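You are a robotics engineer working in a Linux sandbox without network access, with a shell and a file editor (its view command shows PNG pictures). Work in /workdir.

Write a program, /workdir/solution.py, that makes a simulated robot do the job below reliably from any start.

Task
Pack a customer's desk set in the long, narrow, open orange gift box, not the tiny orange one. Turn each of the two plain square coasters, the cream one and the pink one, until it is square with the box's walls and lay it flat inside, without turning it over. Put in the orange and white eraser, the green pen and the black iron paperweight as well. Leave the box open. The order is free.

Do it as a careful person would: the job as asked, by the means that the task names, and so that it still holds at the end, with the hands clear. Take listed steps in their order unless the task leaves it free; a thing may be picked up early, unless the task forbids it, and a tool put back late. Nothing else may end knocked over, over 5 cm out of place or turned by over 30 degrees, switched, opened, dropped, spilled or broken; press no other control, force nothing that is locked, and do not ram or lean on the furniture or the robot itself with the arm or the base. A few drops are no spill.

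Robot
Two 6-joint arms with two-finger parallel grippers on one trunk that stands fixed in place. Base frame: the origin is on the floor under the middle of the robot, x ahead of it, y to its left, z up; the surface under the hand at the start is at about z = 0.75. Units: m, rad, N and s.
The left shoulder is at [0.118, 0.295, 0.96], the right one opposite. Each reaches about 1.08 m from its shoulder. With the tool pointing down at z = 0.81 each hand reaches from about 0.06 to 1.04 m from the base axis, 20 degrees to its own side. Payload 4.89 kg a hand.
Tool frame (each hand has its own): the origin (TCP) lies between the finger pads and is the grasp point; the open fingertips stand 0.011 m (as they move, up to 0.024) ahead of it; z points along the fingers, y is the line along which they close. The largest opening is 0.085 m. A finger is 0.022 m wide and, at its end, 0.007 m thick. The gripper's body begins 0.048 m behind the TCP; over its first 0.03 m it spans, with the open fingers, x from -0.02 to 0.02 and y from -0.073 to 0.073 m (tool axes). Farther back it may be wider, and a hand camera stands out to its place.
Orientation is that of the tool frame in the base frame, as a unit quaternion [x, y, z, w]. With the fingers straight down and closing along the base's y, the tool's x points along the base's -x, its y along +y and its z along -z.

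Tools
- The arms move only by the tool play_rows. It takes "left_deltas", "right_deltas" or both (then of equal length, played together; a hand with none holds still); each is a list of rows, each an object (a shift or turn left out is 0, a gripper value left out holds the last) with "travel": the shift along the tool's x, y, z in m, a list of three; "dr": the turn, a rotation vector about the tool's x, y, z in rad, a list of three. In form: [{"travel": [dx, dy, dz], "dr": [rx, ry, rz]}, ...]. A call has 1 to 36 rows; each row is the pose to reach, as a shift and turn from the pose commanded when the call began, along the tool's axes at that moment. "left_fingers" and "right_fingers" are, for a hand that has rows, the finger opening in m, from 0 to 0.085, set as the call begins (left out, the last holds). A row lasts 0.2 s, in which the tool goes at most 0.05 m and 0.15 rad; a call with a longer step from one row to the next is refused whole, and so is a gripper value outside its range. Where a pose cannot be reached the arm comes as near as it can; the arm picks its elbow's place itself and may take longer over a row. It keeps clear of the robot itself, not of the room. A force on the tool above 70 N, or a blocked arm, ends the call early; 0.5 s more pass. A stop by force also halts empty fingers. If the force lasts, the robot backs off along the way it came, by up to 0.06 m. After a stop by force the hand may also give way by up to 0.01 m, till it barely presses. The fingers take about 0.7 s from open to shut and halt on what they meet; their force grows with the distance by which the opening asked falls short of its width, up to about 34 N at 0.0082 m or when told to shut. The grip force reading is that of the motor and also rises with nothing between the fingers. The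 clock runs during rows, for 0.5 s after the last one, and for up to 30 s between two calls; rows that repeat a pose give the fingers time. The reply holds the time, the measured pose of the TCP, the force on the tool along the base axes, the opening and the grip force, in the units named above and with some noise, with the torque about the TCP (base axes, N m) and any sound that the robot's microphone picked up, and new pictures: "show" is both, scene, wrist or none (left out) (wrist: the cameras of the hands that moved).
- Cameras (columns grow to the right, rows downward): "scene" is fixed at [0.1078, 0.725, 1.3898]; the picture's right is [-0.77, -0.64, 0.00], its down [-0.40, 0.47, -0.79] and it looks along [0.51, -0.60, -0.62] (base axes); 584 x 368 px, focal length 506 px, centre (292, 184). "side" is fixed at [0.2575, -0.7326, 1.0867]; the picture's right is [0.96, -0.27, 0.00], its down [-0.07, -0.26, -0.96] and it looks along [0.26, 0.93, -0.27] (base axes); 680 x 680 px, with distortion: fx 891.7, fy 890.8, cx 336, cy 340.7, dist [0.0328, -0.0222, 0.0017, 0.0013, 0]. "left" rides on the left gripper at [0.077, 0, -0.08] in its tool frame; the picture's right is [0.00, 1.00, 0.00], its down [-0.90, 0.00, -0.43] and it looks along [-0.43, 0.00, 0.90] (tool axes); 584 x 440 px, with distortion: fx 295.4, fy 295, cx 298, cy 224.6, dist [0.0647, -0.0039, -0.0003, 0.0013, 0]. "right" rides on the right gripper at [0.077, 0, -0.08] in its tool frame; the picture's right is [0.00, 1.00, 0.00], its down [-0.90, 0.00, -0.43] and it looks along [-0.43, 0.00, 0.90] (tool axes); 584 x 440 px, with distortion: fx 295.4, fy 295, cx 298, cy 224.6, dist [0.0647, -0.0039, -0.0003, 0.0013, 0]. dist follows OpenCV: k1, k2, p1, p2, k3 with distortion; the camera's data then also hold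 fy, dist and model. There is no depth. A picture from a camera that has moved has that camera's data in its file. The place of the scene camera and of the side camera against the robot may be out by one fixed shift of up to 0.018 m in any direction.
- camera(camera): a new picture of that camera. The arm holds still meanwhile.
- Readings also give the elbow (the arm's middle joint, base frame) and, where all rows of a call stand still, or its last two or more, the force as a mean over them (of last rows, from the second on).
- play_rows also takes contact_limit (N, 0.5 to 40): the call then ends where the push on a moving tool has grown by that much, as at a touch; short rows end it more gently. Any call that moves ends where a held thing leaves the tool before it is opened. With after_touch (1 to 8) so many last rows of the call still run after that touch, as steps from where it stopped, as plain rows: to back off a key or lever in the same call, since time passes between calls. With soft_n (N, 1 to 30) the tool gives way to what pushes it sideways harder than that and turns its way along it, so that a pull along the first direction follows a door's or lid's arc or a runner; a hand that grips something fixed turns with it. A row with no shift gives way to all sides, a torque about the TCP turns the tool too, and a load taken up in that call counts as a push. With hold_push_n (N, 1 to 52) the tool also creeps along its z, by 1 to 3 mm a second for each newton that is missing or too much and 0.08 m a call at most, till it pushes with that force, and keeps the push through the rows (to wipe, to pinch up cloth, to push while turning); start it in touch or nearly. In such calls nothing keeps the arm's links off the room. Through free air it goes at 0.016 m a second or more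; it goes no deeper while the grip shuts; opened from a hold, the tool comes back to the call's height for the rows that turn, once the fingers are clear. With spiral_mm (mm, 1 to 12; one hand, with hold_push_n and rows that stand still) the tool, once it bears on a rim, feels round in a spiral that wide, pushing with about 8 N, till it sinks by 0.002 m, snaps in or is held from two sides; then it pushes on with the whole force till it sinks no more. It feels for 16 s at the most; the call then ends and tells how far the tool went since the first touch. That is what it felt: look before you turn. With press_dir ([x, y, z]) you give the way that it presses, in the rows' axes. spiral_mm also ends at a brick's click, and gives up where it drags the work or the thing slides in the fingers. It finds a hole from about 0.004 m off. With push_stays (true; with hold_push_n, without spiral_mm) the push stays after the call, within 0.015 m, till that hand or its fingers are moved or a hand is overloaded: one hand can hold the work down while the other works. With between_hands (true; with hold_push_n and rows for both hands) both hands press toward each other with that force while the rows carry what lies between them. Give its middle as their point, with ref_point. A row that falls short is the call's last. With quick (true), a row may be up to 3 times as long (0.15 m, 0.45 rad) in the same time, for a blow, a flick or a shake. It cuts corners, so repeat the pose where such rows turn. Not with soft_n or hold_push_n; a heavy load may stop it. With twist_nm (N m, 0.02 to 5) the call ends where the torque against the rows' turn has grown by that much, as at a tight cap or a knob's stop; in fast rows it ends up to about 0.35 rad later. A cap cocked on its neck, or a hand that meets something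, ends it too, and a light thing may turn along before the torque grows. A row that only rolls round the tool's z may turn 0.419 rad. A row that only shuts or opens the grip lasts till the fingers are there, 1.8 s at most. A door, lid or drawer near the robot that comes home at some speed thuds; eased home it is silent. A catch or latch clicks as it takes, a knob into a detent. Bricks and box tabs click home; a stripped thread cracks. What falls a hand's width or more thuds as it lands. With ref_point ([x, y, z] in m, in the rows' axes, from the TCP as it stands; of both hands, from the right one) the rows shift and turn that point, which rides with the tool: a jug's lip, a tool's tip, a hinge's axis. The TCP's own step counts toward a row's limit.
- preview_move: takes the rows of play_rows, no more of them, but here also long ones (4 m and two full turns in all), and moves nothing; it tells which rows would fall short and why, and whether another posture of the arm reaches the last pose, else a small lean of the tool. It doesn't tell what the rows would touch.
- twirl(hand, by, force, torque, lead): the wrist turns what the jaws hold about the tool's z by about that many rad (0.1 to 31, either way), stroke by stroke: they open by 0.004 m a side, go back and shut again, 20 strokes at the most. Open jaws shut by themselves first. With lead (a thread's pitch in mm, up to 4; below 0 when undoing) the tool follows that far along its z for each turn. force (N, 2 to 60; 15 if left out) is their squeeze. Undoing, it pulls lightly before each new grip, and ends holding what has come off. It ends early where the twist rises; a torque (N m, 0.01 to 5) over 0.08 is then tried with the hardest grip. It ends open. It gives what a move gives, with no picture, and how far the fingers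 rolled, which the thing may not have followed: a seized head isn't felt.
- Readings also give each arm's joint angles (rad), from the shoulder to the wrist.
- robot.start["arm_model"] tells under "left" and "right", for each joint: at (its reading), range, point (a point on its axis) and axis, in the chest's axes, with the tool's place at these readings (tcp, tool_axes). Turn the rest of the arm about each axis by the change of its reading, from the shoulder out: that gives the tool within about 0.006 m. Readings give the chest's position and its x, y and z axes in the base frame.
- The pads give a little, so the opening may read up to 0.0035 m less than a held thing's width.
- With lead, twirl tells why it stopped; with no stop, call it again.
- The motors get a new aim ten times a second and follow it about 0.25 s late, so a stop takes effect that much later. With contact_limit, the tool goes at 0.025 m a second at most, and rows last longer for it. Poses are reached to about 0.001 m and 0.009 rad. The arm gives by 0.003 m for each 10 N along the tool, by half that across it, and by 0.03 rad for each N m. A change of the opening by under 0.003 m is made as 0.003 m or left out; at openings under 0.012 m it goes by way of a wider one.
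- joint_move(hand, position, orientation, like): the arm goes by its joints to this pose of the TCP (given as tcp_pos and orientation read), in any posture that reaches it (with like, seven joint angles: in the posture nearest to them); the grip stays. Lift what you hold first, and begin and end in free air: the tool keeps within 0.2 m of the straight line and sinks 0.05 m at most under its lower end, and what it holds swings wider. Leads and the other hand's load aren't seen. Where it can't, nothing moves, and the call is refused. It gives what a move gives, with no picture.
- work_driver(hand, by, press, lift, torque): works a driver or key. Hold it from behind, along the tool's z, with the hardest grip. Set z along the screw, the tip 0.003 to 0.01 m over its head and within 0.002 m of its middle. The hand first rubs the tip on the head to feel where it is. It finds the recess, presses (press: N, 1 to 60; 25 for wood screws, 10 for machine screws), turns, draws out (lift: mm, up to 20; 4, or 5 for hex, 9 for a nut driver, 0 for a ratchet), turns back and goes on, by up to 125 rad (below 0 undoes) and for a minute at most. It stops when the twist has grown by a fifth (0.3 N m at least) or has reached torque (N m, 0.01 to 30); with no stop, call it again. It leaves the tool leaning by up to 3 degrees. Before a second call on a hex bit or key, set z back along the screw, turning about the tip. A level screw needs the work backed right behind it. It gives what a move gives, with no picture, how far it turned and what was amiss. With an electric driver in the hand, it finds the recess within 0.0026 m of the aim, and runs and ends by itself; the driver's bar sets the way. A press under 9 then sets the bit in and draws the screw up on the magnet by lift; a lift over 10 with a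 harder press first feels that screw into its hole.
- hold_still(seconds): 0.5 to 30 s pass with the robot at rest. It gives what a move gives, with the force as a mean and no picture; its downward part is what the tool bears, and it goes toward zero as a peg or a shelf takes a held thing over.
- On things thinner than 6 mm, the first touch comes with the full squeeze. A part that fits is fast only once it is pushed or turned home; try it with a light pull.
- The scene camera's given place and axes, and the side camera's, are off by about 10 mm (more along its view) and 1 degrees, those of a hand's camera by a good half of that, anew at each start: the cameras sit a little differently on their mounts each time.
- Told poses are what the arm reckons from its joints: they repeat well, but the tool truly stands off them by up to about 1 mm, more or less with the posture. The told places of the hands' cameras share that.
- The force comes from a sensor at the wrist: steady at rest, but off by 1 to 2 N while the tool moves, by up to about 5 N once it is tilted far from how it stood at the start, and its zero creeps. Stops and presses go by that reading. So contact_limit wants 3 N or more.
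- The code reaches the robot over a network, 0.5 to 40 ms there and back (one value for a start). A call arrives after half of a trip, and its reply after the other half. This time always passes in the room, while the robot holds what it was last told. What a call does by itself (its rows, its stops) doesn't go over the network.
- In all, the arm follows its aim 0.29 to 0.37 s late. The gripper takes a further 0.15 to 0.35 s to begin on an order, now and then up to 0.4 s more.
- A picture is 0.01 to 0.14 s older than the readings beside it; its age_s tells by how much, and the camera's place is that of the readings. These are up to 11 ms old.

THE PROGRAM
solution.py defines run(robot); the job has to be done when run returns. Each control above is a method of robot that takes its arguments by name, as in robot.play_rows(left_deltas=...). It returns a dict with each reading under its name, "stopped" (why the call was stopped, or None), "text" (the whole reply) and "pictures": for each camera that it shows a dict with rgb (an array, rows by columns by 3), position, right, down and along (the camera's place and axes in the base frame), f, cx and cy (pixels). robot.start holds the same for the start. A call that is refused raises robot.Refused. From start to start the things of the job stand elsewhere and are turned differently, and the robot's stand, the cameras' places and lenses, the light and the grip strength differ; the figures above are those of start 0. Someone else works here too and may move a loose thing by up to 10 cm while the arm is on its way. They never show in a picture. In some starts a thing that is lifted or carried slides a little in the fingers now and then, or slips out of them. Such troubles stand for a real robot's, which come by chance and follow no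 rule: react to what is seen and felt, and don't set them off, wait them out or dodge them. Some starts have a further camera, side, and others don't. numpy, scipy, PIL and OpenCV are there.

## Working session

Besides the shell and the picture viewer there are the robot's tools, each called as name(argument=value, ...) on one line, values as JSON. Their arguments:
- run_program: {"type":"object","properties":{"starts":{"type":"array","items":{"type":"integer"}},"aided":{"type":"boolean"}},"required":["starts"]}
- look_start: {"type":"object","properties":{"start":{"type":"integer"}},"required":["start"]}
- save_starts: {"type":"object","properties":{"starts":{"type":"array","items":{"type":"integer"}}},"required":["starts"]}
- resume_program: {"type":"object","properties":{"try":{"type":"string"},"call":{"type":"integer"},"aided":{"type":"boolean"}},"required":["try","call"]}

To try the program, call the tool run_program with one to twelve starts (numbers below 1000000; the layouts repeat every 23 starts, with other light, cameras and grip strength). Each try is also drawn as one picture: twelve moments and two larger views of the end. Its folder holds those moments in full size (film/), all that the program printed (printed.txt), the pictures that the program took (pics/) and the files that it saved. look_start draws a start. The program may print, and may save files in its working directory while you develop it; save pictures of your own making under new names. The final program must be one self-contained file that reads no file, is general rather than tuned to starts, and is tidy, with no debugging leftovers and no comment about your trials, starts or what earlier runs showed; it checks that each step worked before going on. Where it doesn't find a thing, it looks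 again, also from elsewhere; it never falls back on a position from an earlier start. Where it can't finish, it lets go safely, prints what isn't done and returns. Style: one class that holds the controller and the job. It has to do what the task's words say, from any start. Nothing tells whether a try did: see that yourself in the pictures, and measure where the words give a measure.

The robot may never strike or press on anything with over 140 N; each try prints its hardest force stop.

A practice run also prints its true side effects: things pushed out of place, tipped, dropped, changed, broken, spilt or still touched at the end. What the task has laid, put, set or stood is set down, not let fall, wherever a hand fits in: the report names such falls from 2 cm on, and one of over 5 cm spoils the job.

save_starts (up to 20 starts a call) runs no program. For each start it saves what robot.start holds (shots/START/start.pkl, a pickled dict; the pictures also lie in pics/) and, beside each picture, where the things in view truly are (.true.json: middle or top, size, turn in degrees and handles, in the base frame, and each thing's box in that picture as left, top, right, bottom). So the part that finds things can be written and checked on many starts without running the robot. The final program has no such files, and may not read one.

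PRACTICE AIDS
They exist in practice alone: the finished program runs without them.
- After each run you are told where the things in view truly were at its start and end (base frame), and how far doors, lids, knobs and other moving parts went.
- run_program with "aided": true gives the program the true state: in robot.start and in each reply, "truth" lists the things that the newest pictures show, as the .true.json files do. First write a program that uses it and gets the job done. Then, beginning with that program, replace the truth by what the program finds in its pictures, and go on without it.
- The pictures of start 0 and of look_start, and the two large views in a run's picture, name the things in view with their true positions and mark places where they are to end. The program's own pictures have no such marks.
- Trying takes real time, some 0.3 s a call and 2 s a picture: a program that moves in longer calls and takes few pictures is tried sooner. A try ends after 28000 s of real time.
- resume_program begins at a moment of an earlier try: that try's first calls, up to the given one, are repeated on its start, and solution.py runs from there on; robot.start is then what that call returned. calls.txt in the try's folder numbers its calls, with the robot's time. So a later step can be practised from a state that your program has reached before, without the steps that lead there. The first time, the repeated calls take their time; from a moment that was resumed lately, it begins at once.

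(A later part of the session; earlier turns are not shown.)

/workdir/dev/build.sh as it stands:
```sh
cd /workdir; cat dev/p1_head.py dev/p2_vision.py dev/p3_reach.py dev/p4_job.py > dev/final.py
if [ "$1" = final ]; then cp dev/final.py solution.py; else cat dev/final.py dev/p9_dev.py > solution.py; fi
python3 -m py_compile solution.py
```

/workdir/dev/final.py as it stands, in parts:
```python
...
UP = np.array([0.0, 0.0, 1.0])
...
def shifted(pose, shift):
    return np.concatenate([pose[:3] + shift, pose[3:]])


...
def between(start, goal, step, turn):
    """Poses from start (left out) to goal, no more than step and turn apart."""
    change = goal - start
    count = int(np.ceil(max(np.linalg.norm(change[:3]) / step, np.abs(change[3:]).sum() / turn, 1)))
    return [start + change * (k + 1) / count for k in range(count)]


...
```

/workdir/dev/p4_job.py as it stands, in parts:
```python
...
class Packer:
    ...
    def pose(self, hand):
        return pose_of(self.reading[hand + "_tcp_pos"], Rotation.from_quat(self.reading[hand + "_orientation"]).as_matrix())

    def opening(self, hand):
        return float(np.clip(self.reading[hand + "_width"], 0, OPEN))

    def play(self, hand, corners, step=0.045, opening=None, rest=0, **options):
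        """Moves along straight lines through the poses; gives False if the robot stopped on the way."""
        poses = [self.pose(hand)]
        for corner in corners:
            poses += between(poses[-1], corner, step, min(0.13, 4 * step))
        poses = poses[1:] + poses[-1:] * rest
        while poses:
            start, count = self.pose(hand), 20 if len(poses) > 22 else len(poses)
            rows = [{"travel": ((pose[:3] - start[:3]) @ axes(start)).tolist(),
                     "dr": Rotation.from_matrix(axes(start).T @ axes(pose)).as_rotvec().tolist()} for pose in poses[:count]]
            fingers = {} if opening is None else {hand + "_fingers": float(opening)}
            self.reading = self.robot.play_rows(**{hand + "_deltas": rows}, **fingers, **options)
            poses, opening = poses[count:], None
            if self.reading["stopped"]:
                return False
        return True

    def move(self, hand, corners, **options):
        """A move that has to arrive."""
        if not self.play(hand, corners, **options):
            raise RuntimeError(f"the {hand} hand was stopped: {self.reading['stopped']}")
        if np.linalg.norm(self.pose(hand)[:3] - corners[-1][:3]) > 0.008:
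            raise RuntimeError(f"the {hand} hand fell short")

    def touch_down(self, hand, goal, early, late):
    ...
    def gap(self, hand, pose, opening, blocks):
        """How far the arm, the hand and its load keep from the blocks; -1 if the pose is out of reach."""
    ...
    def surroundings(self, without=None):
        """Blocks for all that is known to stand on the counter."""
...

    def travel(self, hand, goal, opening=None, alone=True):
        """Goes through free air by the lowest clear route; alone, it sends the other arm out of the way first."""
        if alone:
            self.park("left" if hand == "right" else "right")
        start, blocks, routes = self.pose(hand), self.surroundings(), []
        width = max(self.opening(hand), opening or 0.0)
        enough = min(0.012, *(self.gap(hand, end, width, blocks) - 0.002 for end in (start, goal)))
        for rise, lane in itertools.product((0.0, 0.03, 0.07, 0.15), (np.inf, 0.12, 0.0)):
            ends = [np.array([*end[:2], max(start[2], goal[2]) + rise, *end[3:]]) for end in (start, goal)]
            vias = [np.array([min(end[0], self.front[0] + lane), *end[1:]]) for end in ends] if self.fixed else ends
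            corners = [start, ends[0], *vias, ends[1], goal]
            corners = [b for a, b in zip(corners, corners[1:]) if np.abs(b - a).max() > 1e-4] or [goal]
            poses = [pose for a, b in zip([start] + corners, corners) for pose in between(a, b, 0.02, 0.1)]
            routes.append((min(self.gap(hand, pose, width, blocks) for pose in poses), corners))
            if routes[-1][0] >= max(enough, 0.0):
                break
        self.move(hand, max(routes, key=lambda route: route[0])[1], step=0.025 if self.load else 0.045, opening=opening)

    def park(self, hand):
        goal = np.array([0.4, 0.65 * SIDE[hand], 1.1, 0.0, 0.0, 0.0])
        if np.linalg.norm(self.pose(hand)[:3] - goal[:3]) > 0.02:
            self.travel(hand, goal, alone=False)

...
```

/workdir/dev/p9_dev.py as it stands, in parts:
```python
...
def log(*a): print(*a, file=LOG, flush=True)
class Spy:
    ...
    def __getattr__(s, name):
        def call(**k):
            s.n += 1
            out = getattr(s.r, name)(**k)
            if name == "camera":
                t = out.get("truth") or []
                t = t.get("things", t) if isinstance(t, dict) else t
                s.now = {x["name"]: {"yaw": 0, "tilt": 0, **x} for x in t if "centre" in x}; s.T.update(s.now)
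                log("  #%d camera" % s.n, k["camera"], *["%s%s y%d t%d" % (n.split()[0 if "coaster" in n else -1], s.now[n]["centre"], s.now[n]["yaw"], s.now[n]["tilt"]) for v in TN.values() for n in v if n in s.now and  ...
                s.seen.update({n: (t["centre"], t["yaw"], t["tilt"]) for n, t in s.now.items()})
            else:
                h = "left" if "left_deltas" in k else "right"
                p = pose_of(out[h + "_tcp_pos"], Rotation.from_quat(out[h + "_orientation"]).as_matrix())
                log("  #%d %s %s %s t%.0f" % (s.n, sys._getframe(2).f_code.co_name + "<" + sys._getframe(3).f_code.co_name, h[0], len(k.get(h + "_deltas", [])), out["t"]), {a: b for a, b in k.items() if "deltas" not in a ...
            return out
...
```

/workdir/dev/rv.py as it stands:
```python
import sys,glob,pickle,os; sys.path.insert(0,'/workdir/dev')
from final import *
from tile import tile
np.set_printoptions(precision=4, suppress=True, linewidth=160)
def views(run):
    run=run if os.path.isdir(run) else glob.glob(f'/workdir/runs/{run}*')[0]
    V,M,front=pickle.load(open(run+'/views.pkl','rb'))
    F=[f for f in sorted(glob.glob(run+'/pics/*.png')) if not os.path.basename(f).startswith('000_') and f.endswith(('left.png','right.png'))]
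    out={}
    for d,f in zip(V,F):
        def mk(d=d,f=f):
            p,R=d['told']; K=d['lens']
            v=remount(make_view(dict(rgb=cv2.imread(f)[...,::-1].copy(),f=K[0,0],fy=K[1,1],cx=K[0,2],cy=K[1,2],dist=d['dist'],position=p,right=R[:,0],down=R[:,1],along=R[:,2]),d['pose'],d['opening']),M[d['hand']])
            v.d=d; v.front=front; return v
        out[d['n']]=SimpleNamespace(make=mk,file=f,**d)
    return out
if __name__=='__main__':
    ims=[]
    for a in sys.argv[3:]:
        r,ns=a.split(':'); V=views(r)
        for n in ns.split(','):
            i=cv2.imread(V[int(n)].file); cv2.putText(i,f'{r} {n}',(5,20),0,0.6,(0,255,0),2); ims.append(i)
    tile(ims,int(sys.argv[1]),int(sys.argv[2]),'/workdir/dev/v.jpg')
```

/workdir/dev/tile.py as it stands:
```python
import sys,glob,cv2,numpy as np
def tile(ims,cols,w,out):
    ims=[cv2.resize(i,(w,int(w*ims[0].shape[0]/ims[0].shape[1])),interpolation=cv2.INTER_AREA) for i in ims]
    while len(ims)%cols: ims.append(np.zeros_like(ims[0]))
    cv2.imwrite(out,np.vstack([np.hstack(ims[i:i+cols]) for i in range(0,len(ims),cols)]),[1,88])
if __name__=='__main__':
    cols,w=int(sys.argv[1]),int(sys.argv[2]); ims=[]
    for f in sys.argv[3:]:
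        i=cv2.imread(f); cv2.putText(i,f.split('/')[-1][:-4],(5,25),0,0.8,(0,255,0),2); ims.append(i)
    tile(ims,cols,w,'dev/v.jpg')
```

View /workdir/dev/v.jpg

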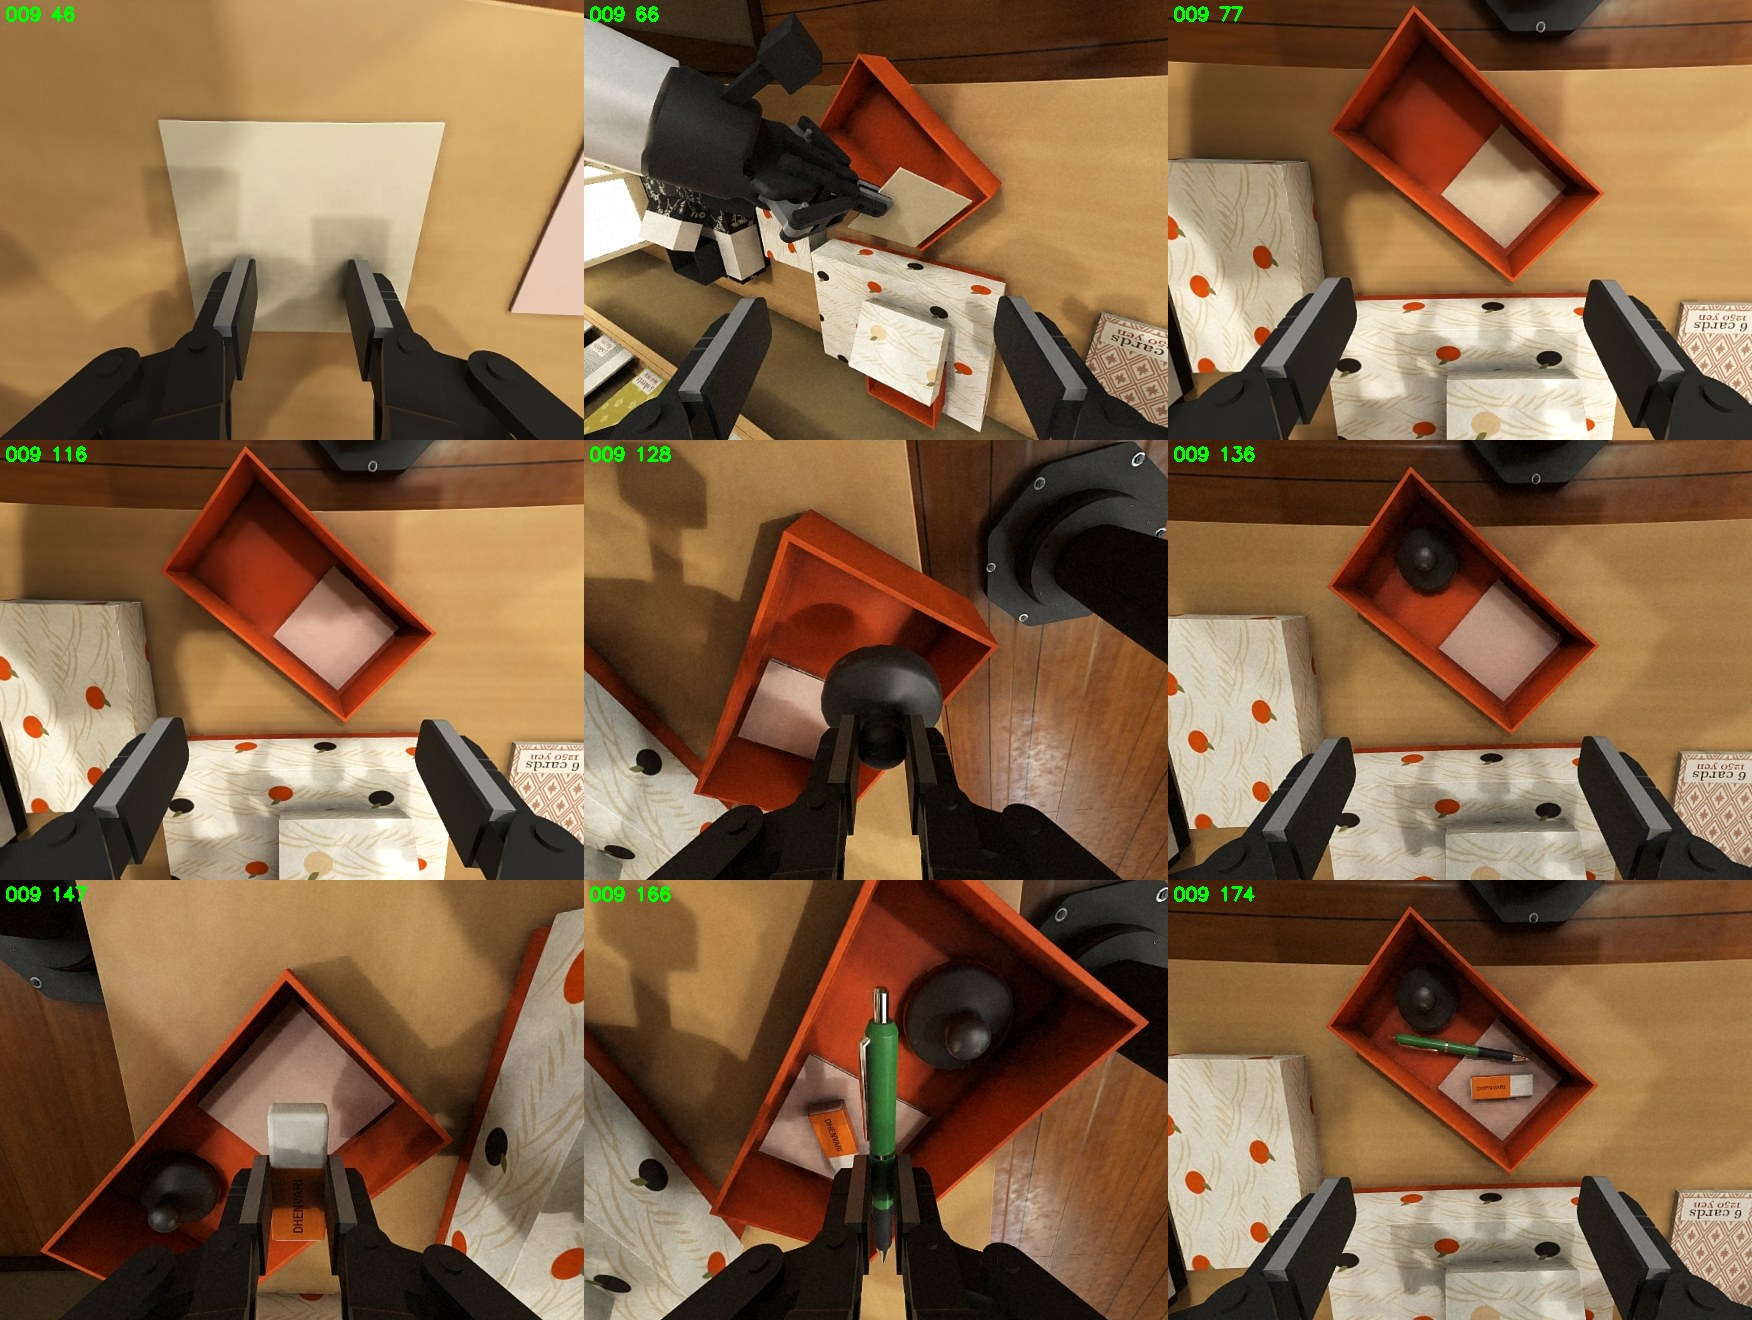

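```bash
cd /workdir; python3 - <<'E'
s=open('dev/p4_job.py').read()
a=s.index('    def travel('); b=s.index('    def park(')
s=s[:a]+'''    def routes(self, start, goal):
        """Ways between two poses, simplest first: up, across and down, if need be by the counter's front."""
        lanes = [np.inf] + ([self.front[0] + 0.12, self.front[0]] if self.fixed else [])
        for rise, lane in itertools.product((0.0, 0.03, None, 0.07, 0.15), lanes):
            ends = [end if rise is None else shifted(end, (max(start[2], goal[2]) + rise - end[2]) * UP) for end in (start, goal)]
            vias = [np.array([min(end[0], lane), *end[1:]]) for end in ends]
            corners = [start, ends[0], *vias, ends[1], goal]
            yield [b for a, b in zip(corners, corners[1:]) if np.abs(b - a).max() > 1e-4] or [goal]

    def travel(self, hand, goal, opening=None, alone=True):
        """Goes through free air by a clear route; alone, it sends the other arm out of the way first."""
        if alone:
            self.park("left" if hand == "right" else "right")
        start, blocks, width = self.pose(hand), self.surroundings(), max(self.opening(hand), opening or 0.0)
        enough, tried = min(0.012, max(0.0, self.gap(hand, goal, width, blocks) - 0.002)), []
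        for corners in self.routes(start, goal):
            poses = [pose for a, b in zip([start] + corners, corners) for pose in between(a, b, 0.02, 0.1)]
            tried.append((min(self.gap(hand, pose, width, blocks) for pose in poses), corners))
            if tried[-1][0] >= enough:
                break
        room, corners = max(tried, key=lambda route: route[0])
        if room < min(0.0, self.gap(hand, start, width, blocks)):
            raise RuntimeError(f"the {hand} hand finds no clear way")
        self.move(hand, corners, step=0.025 if self.load else 0.045, opening=opening)

'''+s[b:]
s=s.replace('''            if self.reading["stopped"]:
                return False
''','''            if self.reading["stopped"]:
                return False
            if np.linalg.norm(self.pose(hand)[:3] - reached[:3]) > 0.008:
                raise RuntimeError(f"the {hand} hand fell short")
''').replace("poses, opening = poses[count:], None","reached, poses, opening = poses[count - 1], poses[count:], None")
s=s.replace('''        if np.linalg.norm(self.pose(hand)[:3] - corners[-1][:3]) > 0.008:
            raise RuntimeError(f"the {hand} hand fell short")
''','')
open('dev/p4_job.py','w').write(s)
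s=open('dev/p9_dev.py').read()
s=s.replace('out["stopped"] or "", [l','str(out["stopped"] or "").replace("the force on the tool changed by as much as was asked", "TOUCH")[:400], [l')
open('dev/p9_dev.py','w').write(s)
E
sh dev/build.sh
cat > dev/sm.py <<'E'
import sys,glob,re
for r in sys.argv[1:]:
  for d in sorted(glob.glob(f'/workdir/runs/{r}*')):
    L=open(d+'/log.txt').read().split('\n'); print(d.split('/')[-1],'|',open(d+'/printed.txt').read().strip().replace('\n',' | ')[:600])
    for l in L:
        if l.startswith(('> set_aside','> draw_forward','> search','> square_up')) or ('stopped' in l and 'TOUCH' not in l and not l.startswith('!!')) or (('TOUCH' in l) and 'touch_down' not in l) or "['" in l: print('   ',l[:330])
E
```

```text
(no output)
```

run_program(starts=[1,2,12,14], aided=true)

```text
start 1: the program ran to its end; ended at 403 s after 208 calls; force stops 0; side effects: none; picture: runs/010_start1/film.png
truly, at the start (base frame, m): cream pulp coaster middle [0.563, -0.073, 0.751], turned 15.0 degrees; small persimmon gift box top [0.457, -0.267, 0.753], turned 87.0 degrees; pink pulp coaster middle [0.501, 0.104, 0.751], turned -96.0 degrees; pen middle [0.55, 0.211, 0.755], turned 17.0 degrees; eraser middle [0.582, 0.492, 0.756], turned 64.0 degrees; iron paperweight middle [0.742, 0.267, 0.77], turned 17.0 degrees; scroll letter envelope pack middle [0.877, 0.428, 0.967], turned -90.0 degrees; orange trinket box lid middle [0.708, -0.223, 0.857], turned -88.0 degrees; grass letter envelope pack middle [0.879, 0.588, 0.967], turned -90.0 degrees; vine greeting card pack middle [0.7, 0.42, 0.753], turned -88.0 degrees; blossom letter envelope pack middle [0.877, -0.041, 0.967], turned -90.0 degrees; orange trinket box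 middle [0.782, -0.22, 0.841], turned -88.0 degrees; grass greeting card pack middle [0.585, 0.36, 0.753], turned -91.0 degrees; lozenge letter envelope pack middle [0.877, 0.267, 0.967], turned -90.0 degrees; large persimmon gift box lid middle [0.74, -0.255, 0.794], turned -89.0 degrees; lozenge greeting card pack middle [0.74, 0.05, 0.753], turned -89.0 degrees
truly, at the end (base frame, m): cream pulp coaster middle [0.459, -0.222, 0.756], turned 87.0 degrees; small persimmon gift box top [0.457, -0.267, 0.753], turned 87.0 degrees; pink pulp coaster middle [0.461, -0.22, 0.754], turned -3.0 degrees; pen middle [0.455, -0.27, 0.762], turned -61.0 degrees; eraser middle [0.461, -0.219, 0.763], turned -49.0 degrees; iron paperweight middle [0.441, -0.325, 0.773], turned -17.0 degrees; small black vine gift box lid middle [0.508, -0.69, 0.787], turned -92.0 degrees; black trinket box lid middle [0.637, -0.682, 0.861], turned -89.0 degrees; small black vine gift box middle [0.508, -0.69, 0.778], turned -92.0 degrees; wave greeting card pack middle [0.482, 0.61, 0.753], turned -90.0 degrees; blossom greeting card pack middle [0.582, 0.65, 0.753], turned -87.0 degrees; large black vine gift box lid middle [0.675, -0.71, 0.795], turned -89.0 degrees; fern greeting card pack middle [0.48, 0.85, 0.753], turned -90.0 degrees; small persimmon gift box lid middle [0.6, -0.48, 0.772], turned 0.0 degrees; black trinket box middle [0.72, -0.68, 0.845], turned -89.0 degrees; large black vine gift box middle [0.675, -0.71, 0.785], turned -89.0 degrees
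truly, parts that move: twelfth counter door turns from 0 (shut) to 100 (open) degrees: 0 at the start, 0 to 0 on the way, 0 at the end; thirteenth counter door turns from 0 (shut) to 100 (open) degrees: 0 at the start, 0 to 0 on the way, 0 at the end
eraser: the fingers missed the eraser

start 2: the program ran to its end; ended at 365 s after 195 calls; force stops 0; side effects: none; picture: runs/010_start2/film.png
truly, at the start (base frame, m): cream pulp coaster middle [0.628, 0.042, 0.751], turned 178.0 degrees; small persimmon gift box top [0.563, -0.23, 0.753], turned -57.0 degrees; pink pulp coaster middle [0.528, 0.063, 0.751], turned -86.0 degrees; pen middle [0.531, 0.167, 0.755], turned 174.0 degrees; eraser middle [0.622, 0.248, 0.756], turned -173.0 degrees; iron paperweight middle [0.74, 0.188, 0.77], turned -26.0 degrees; grass greeting card pack middle [0.635, 0.36, 0.753], turned -91.0 degrees; small persimmon gift box middle [0.563, -0.23, 0.778], turned -57.0 degrees; orange trinket box lid middle [0.758, -0.223, 0.857], turned -88.0 degrees; vine greeting card pack middle [0.75, 0.42, 0.753], turned -88.0 degrees; lozenge letter envelope pack middle [0.927, 0.267, 0.967], turned -90.0 degrees; scroll letter envelope pack middle [0.927, 0.428, 0.967], turned -90.0 degrees; large persimmon gift box lid middle [0.79, -0.255, 0.794], turned -89.0 degrees; orange trinket box middle [0.832, -0.22, 0.841], turned -88.0 degrees; scroll letter envelope pack middle [0.927, 0.255, 1.162], turned -90.0 degrees; grass letter envelope pack middle [0.927, 0.417, 1.163], turned -90.0 degrees
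truly, at the end (base frame, m): cream pulp coaster middle [0.537, -0.191, 0.756], turned -57.0 degrees; small persimmon gift box top [0.563, -0.23, 0.753], turned -57.0 degrees; pink pulp coaster middle [0.536, -0.191, 0.754], turned 33.0 degrees; pen middle [0.564, -0.23, 0.762], turned 155.0 degrees; eraser middle [0.538, -0.187, 0.763], turned 167.0 degrees; iron paperweight middle [0.586, -0.285, 0.773], turned -21.0 degrees; small black vine gift box lid middle [0.558, -0.69, 0.787], turned -92.0 degrees; black trinket box lid middle [0.687, -0.682, 0.861], turned -89.0 degrees; small black vine gift box middle [0.558, -0.69, 0.778], turned -92.0 degrees; wave greeting card pack middle [0.532, 0.61, 0.753], turned -90.0 degrees; blossom greeting card pack middle [0.632, 0.65, 0.753], turned -87.0 degrees; fern greeting card pack middle [0.53, 0.85, 0.753], turned -90.0 degrees; small persimmon gift box lid middle [0.65, -0.48, 0.772], turned 0.0 degrees; large black vine gift box lid middle [0.725, -0.71, 0.795], turned -89.0 degrees
truly, parts that move: twelfth counter door turns from 0 (shut) to 100 (open) degrees: 0 at the start, 0 to 0 on the way, 0 at the end

start 12: the program ran to its end; ended at 495 s after 239 calls; force stops 0; side effects: none; picture: runs/010_start12/film.png
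truly, at the start (base frame, m): cream pulp coaster middle [0.488, -0.109, 0.751], turned 75.0 degrees; small persimmon gift box top [0.506, -0.312, 0.753], turned 27.0 degrees; pink pulp coaster middle [0.526, 0.108, 0.751], turned -160.0 degrees; pen middle [0.807, 0.273, 0.755], turned -90.0 degrees; eraser middle [0.456, 0.266, 0.756], turned 69.0 degrees; iron paperweight middle [0.558, 0.003, 0.77], turned -130.0 degrees; orange trinket box lid middle [0.708, -0.273, 0.857], turned -88.0 degrees; blossom letter envelope pack middle [0.877, -0.091, 0.967], turned -90.0 degrees; orange trinket box middle [0.782, -0.27, 0.841], turned -88.0 degrees; large persimmon gift box lid middle [0.74, -0.305, 0.794], turned -89.0 degrees; fern letter envelope pack middle [0.876, -0.105, 1.162], turned -90.0 degrees; grass letter envelope pack middle [0.877, 0.367, 1.163], turned -90.0 degrees; lozenge postcard pack middle [0.879, -0.332, 1.054], turned -90.0 degrees; large persimmon gift box middle [0.74, -0.305, 0.784], turned -89.0 degrees; scroll letter envelope pack middle [0.877, 0.378, 0.967], turned -90.0 degrees; lozenge greeting card pack middle [0.74, 0.0, 0.753], turned -89.0 degrees
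truly, at the end (base frame, m): cream pulp coaster middle [0.549, -0.291, 0.754], turned 117.0 degrees; small persimmon gift box top [0.506, -0.312, 0.753], turned 27.0 degrees; pink pulp coaster middle [0.549, -0.293, 0.756], turned -153.0 degrees; pen middle [0.762, 0.273, 0.754], turned -93.0 degrees; eraser middle [0.549, -0.291, 0.763], turned 71.0 degrees; iron paperweight middle [0.448, -0.328, 0.773], turned 138.0 degrees; small black vine gift box lid middle [0.508, -0.74, 0.787], turned -92.0 degrees; black trinket box lid middle [0.637, -0.732, 0.861], turned -89.0 degrees; small black vine gift box middle [0.508, -0.74, 0.778], turned -92.0 degrees; wave greeting card pack middle [0.482, 0.56, 0.753], turned -90.0 degrees; fern greeting card pack middle [0.48, 0.8, 0.753], turned -90.0 degrees; blossom greeting card pack middle [0.582, 0.6, 0.753], turned -87.0 degrees; small persimmon gift box lid middle [0.6, -0.53, 0.772], turned 0.0 degrees; large black vine gift box lid middle [0.675, -0.76, 0.795], turned -89.0 degrees; black trinket box middle [0.72, -0.73, 0.845], turned -89.0 degrees; large black vine gift box middle [0.675, -0.76, 0.785], turned -89.0 degrees
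truly, parts that move: twelfth counter door turns from 0 (shut) to 100 (open) degrees: 0 at the start, 0 to 0 on the way, 0 at the end; eleventh counter door turns from 0 (shut) to 100 (open) degrees: 0 at the start, 0 to 0 on the way, 0 at the end
pen: the pen does not stay where it is seen
pen: the pen does not stay where it is seen

start 14: the program ran to its end; ended at 518 s after 319 calls; force stops 0; side effects: none; picture: runs/010_start14/film.png
truly, at the start (base frame, m): cream pulp coaster middle [0.51, -0.172, 0.751], turned 163.0 degrees; small persimmon gift box top [0.587, -0.358, 0.753], turned 89.0 degrees; pink pulp coaster middle [0.501, -0.008, 0.751], turned 91.0 degrees; pen middle [0.596, 0.099, 0.755], turned 168.0 degrees; eraser middle [0.496, 0.263, 0.756], turned -112.0 degrees; iron paperweight middle [0.837, 0.188, 0.77], turned -16.0 degrees; orange trinket box lid middle [0.758, -0.323, 0.857], turned -88.0 degrees; large persimmon gift box lid middle [0.79, -0.355, 0.794], turned -89.0 degrees; orange trinket box middle [0.832, -0.32, 0.841], turned -88.0 degrees; small persimmon gift box middle [0.587, -0.358, 0.778], turned 89.0 degrees; large persimmon gift box middle [0.79, -0.355, 0.784], turned -89.0 degrees; lozenge postcard pack middle [0.929, -0.382, 1.054], turned -90.0 degrees; grass letter envelope pack middle [0.927, 0.317, 1.163], turned -90.0 degrees; scroll letter envelope pack middle [0.927, 0.328, 0.967], turned -90.0 degrees; blossom letter envelope pack middle [0.927, -0.141, 0.967], turned -90.0 degrees; grass greeting card pack middle [0.635, 0.26, 0.753], turned -91.0 degrees
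truly, at the end (base frame, m): cream pulp coaster middle [0.478, -0.165, 0.751], turned 172.0 degrees; small persimmon gift box top [0.587, -0.358, 0.753], turned 89.0 degrees; pink pulp coaster middle [0.587, -0.312, 0.754], turned 179.0 degrees; pen middle [0.587, -0.359, 0.76], turned 121.0 degrees; eraser middle [0.589, -0.308, 0.761], turned 133.0 degrees; iron paperweight middle [0.575, -0.416, 0.773], turned -48.0 degrees; small black vine gift box lid middle [0.558, -0.79, 0.787], turned -92.0 degrees; black trinket box lid middle [0.687, -0.782, 0.861], turned -89.0 degrees; small black vine gift box middle [0.558, -0.79, 0.778], turned -92.0 degrees; wave greeting card pack middle [0.532, 0.51, 0.753], turned -90.0 degrees; small persimmon gift box lid middle [0.65, -0.58, 0.772], turned 0.0 degrees
truly, parts that move: twelfth counter door turns from 0 (shut) to 100 (open) degrees: 0 at the start, 0 to 0 on the way, 0 at the end; eleventh counter door turns from 0 (shut) to 100 (open) degrees: 0 at the start, 0 to 0 on the way, 0 at the end; thirteenth counter door turns from 0 (shut) to 100 (open) degrees: 0 at the start, 0 to 0 on the way, 0 at the end
second coaster: the coaster would not come to the edge
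second coaster: the coaster would not come to the edge
```

```bash
cd /workdir; echo == 1; grep -n "pack_solid eraser" -A12 runs/010_start1/log.txt | grep -v "picture\|namespace" | cut -c1-170 | head -22; echo == 12; grep "pack_solid pen" -A75 runs/010_start12/log.txt | grep "find\|^>\|camera\|draw" | grep -v picture | cut -c1-170 | head -30; echo == 14;  grep "pack_coaster 1" -A70 runs/010_start14/log.txt | grep "find\|^>\|camera\|slide<w" | grep -v picture | cut -c1-170 | head -24
```

```text
== 1
226:> pack_solid eraser
227-> pick eraser [ 0.4615 -0.2196  2.2897] 0.757
228-  #153 move<travel l 19 t295 {'left_fingers': 0.085} [0.5822 0.4914 0.8754] [66. -0.  0.] F [0.3, -0.1, -0.5] w 0.0852 g 0.0  
231-  #155 camera left
232-   find eraser [0.5827 0.4922 1.1429] q0.72 err(0.7 0.2 1.5)
233-  #156 move<pick l 6 t298 {'left_fingers': 0.039999999999999994} [0.583  0.4924 0.817 ] [66. -0.  0.] F [-0.1, -0.5, -0.4] w 0.0399 g 0.1  
234-  #157 move<pick l 1 t300 {'contact_limit': 5} [0.5836 0.4925 0.7772] [66.  0. -0.] F [0.2, -0.1, -0.6] w 0.0399 g 0.1  
235-  #158 move<fingers l 1 t302 {'left_fingers': 0.0} [0.5836 0.4926 0.7772] [66.  0. -0.] F [0.3, 0.1, -0.8] w 0.0 g 26.2  
236-!! pick RuntimeError('the fingers missed the eraser')
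237-!! pack_solid RuntimeError('the fingers missed the eraser')
238-> let_go
--
240:> pack_solid eraser
241-> pick eraser [ 0.4615 -0.2196  2.2897] 0.757
242-  #160 move<travel l 2 t305 {'left_fingers': 0.085} [0.5828 0.4928 0.8771] [66.  0.  0.] F [0.5, -0.3, -0.8] w 0.0831 g 0.0  
245-  #162 camera left eraser[0.52, 0.49, 0.756] y63 t0
246-   find eraser [0.5201 0.4899 1.1098] q0.75 err(0.1 -0.1 0.6)
247-  #163 move<travel l 2 t307 {'left_fingers': 0.085} [0.5199 0.4903 0.8772] [64.  0. -0.] F [0.3, 0.0, -0.6] w 0.0852 g 0.1  
250-  #165 camera left
251-   find eraser [0.5206 0.4905 1.1124] q0.79 err(0.6 0.5 0.7)
252-  #166 move<pick l 6 t310 {'left_fingers': 0.039999999999999994} [0.5202 0.49   0.8173] [64. -0.  0.] F [0.3, 0.1, -0.3] w 0.0405 g 0.1  
== 12
> pack_solid pen
> pick pen [ 0.5012 -0.3142  1.0287] 0.757
> draw_forward pen
  #163 move<draw_forward l 4 t327  [0.8141 0.2706 0.8027] [-0. 35.  0.] F [0.5, 0.0, 0.9] w 0.02 g 0.1  
  #164 draw_forward<w l 3 t332 {'contact_limit': 6} [0.766  0.2707 0.7791] [ 0. 35. -1.] F [1.1, 0.0, 1.4] w 0.02 g 0.1  
  #165 move<draw_forward l 3 t333  [0.7664 0.2696 0.8287] [ 0. 35. -0.] F [0.9, -0.2, 0.7] w 0.02 g 0.0  
> search pen [0.8093 0.2706 4.6977]
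  #168 camera left pen[0.762, 0.273, 0.754] y-93 t54
   find pen [0.7631 0.2738 4.6537] q0.82 err(1.1 0.8 -0.4) [0.7651 0.31   4.6602] q0.29 err(3.1 37.0 0.0)
> pick pen [ 0.5012 -0.3142  1.0287] 0.757
  #171 camera left
   find pen
> search pen [0.7631 0.2738 4.6537]
  #175 camera left
   find pen [0.764  0.2742 4.6564] q0.80 err(2.0 1.2 -0.2) [0.7658 0.3104 4.6723] q0.33 err(3.8 37.4 0.7)
  #178 camera left
   find pen [0.7594 0.3137 4.7523] q0.37 err(-2.6 40.7 5.3)
> search pen [0.764  0.2742 4.6564]
  #182 camera left
   find pen [0.764  0.2739 4.6554] q0.79 err(2.0 0.9 -0.3) [0.7656 0.3101 4.675 ] q0.33 err(3.6 37.1 0.9)
  #185 camera left
   find pen [0.7596 0.3121 4.7502] q0.39 err(-2.4 39.1 5.2)
> search pen [0.764  0.2739 4.6554]
  #189 camera left
   find pen [0.7642 0.274  4.6514] q0.69 err(2.2 1.0 -0.5) [0.7658 0.3099 4.6739] q0.29 err(3.8 36.9 0.8)
  #192 camera left
   find pen [0.7596 0.3137 4.7573] q0.32 err(-2.4 40.7 5.6)
> search pen [0.7642 0.274  4.6514]
  #196 camera left
   find pen [0.7643 0.2741 4.6467] q0.69 err(2.3 1.1 -0.8)
== 14
> pack_coaster 1
  #81 camera right
   find coaster [ 0.5108 -0.1716  1.2771] q0.97 err(0.8 0.4 0.2)
> plan_slide [ 0.5108 -0.1716  1.2771]
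  #84 camera right
   find coaster [ 0.5104 -0.1718  1.2755] q1.00 err(0.4 0.2 0.1)
> plan_slide [ 0.5104 -0.1718  1.2755]
> slide
  #89 camera right
  #90 slide<w r 3 t157 {'hold_push_n': 6} [ 0.5249 -0.1754  0.7747] [-17.   0.   0.] F [-1.9, -1.0, 7.4] w 0.0363 g 0.5  
  #91 slide<w r 2 t158 {'hold_push_n': 6} [ 0.5249 -0.1763  0.7748] [-17.   0.   0.] F [-0.5, 0.6, 7.0] w 0.0363 g 0.5  
  #92 slide<w r 11 t161 {'hold_push_n': 6} [ 0.5194 -0.1727  0.7748] [-0. -0. -0.] F [0.4, -1.2, 5.0] w 0.0359 g 0.0  
  #93 slide<w r 5 t163 {'hold_push_n': 6} [ 0.4944 -0.1719  0.7749] [0. 0. 0.] F [1.5, -1.0, 4.6] w 0.0363 g 0.2  
  #97 camera right cream[0.484, -0.17, 0.751] y165 t0
   find coaster [ 0.4845 -0.1701  1.3159] q1.00 err(0.5 -0.1 0.4)
> plan_slide [ 0.4845 -0.1701  1.3159]
> slide
  #102 camera right
  #103 slide<w r 3 t177 {'hold_push_n': 6} [ 0.499  -0.1742  0.7747] [-15.   0.   0.] F [-1.4, -1.3, 6.1] w 0.0359 g 0.1  
  #104 slide<w r 2 t178 {'hold_push_n': 6} [ 0.4991 -0.1742  0.7747] [-14.   0.   0.] F [-1.3, -0.9, 5.7] w 0.0363 g 0.4  
  #105 slide<w r 9 t181 {'hold_push_n': 6} [ 0.4996 -0.1697  0.7749] [ 0.  0. -0.] F [0.8, -2.5, 4.4] w 0.0363 g 0.8  
  #106 slide<w r 2 t182 {'hold_push_n': 6} [ 0.4942 -0.1699  0.7749] [0. 0. 0.] F [1.1, -1.0, 4.4] w 0.0363 g 0.2  
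  #110 camera right cream[0.479, -0.17, 0.751] y166 t0
   find coaster [ 0.4796 -0.1701  1.3241] q1.00 err(0.6 -0.1 -0.1)
```

```bash
cd /workdir; python3 dev/rv.py 3 500 010_start12:168,171,178 010_start14:66,89,77 2>&1 | tail -1; grep -n "camera" runs/010_start14/log.txt | awk '{print $2,$4,$5,$6,$7,$8,$9,$10}' | tail -12 | head -12 | cut -c1-100
```

```text
KeyError: 77
#243 right      
#251 right      
#256 right      
#265 right cream[0.478, -0.165, 0.751] y172 t0 
#273 right paperweight[0.572, -0.417, 0.843] y-48 t0 
#281 right paperweight[0.575, -0.416, 0.773] y-48 t0 
#284 right      
#292 right eraser[0.589, -0.308, 0.832] y133 t1 
#300 right eraser[0.589, -0.308, 0.761] y133 t0 
#303 right      
#310 right pen[0.585, -0.358, 0.831] y121 t0 
#318 right pen[0.587, -0.359, 0.76] y121 t2 
```

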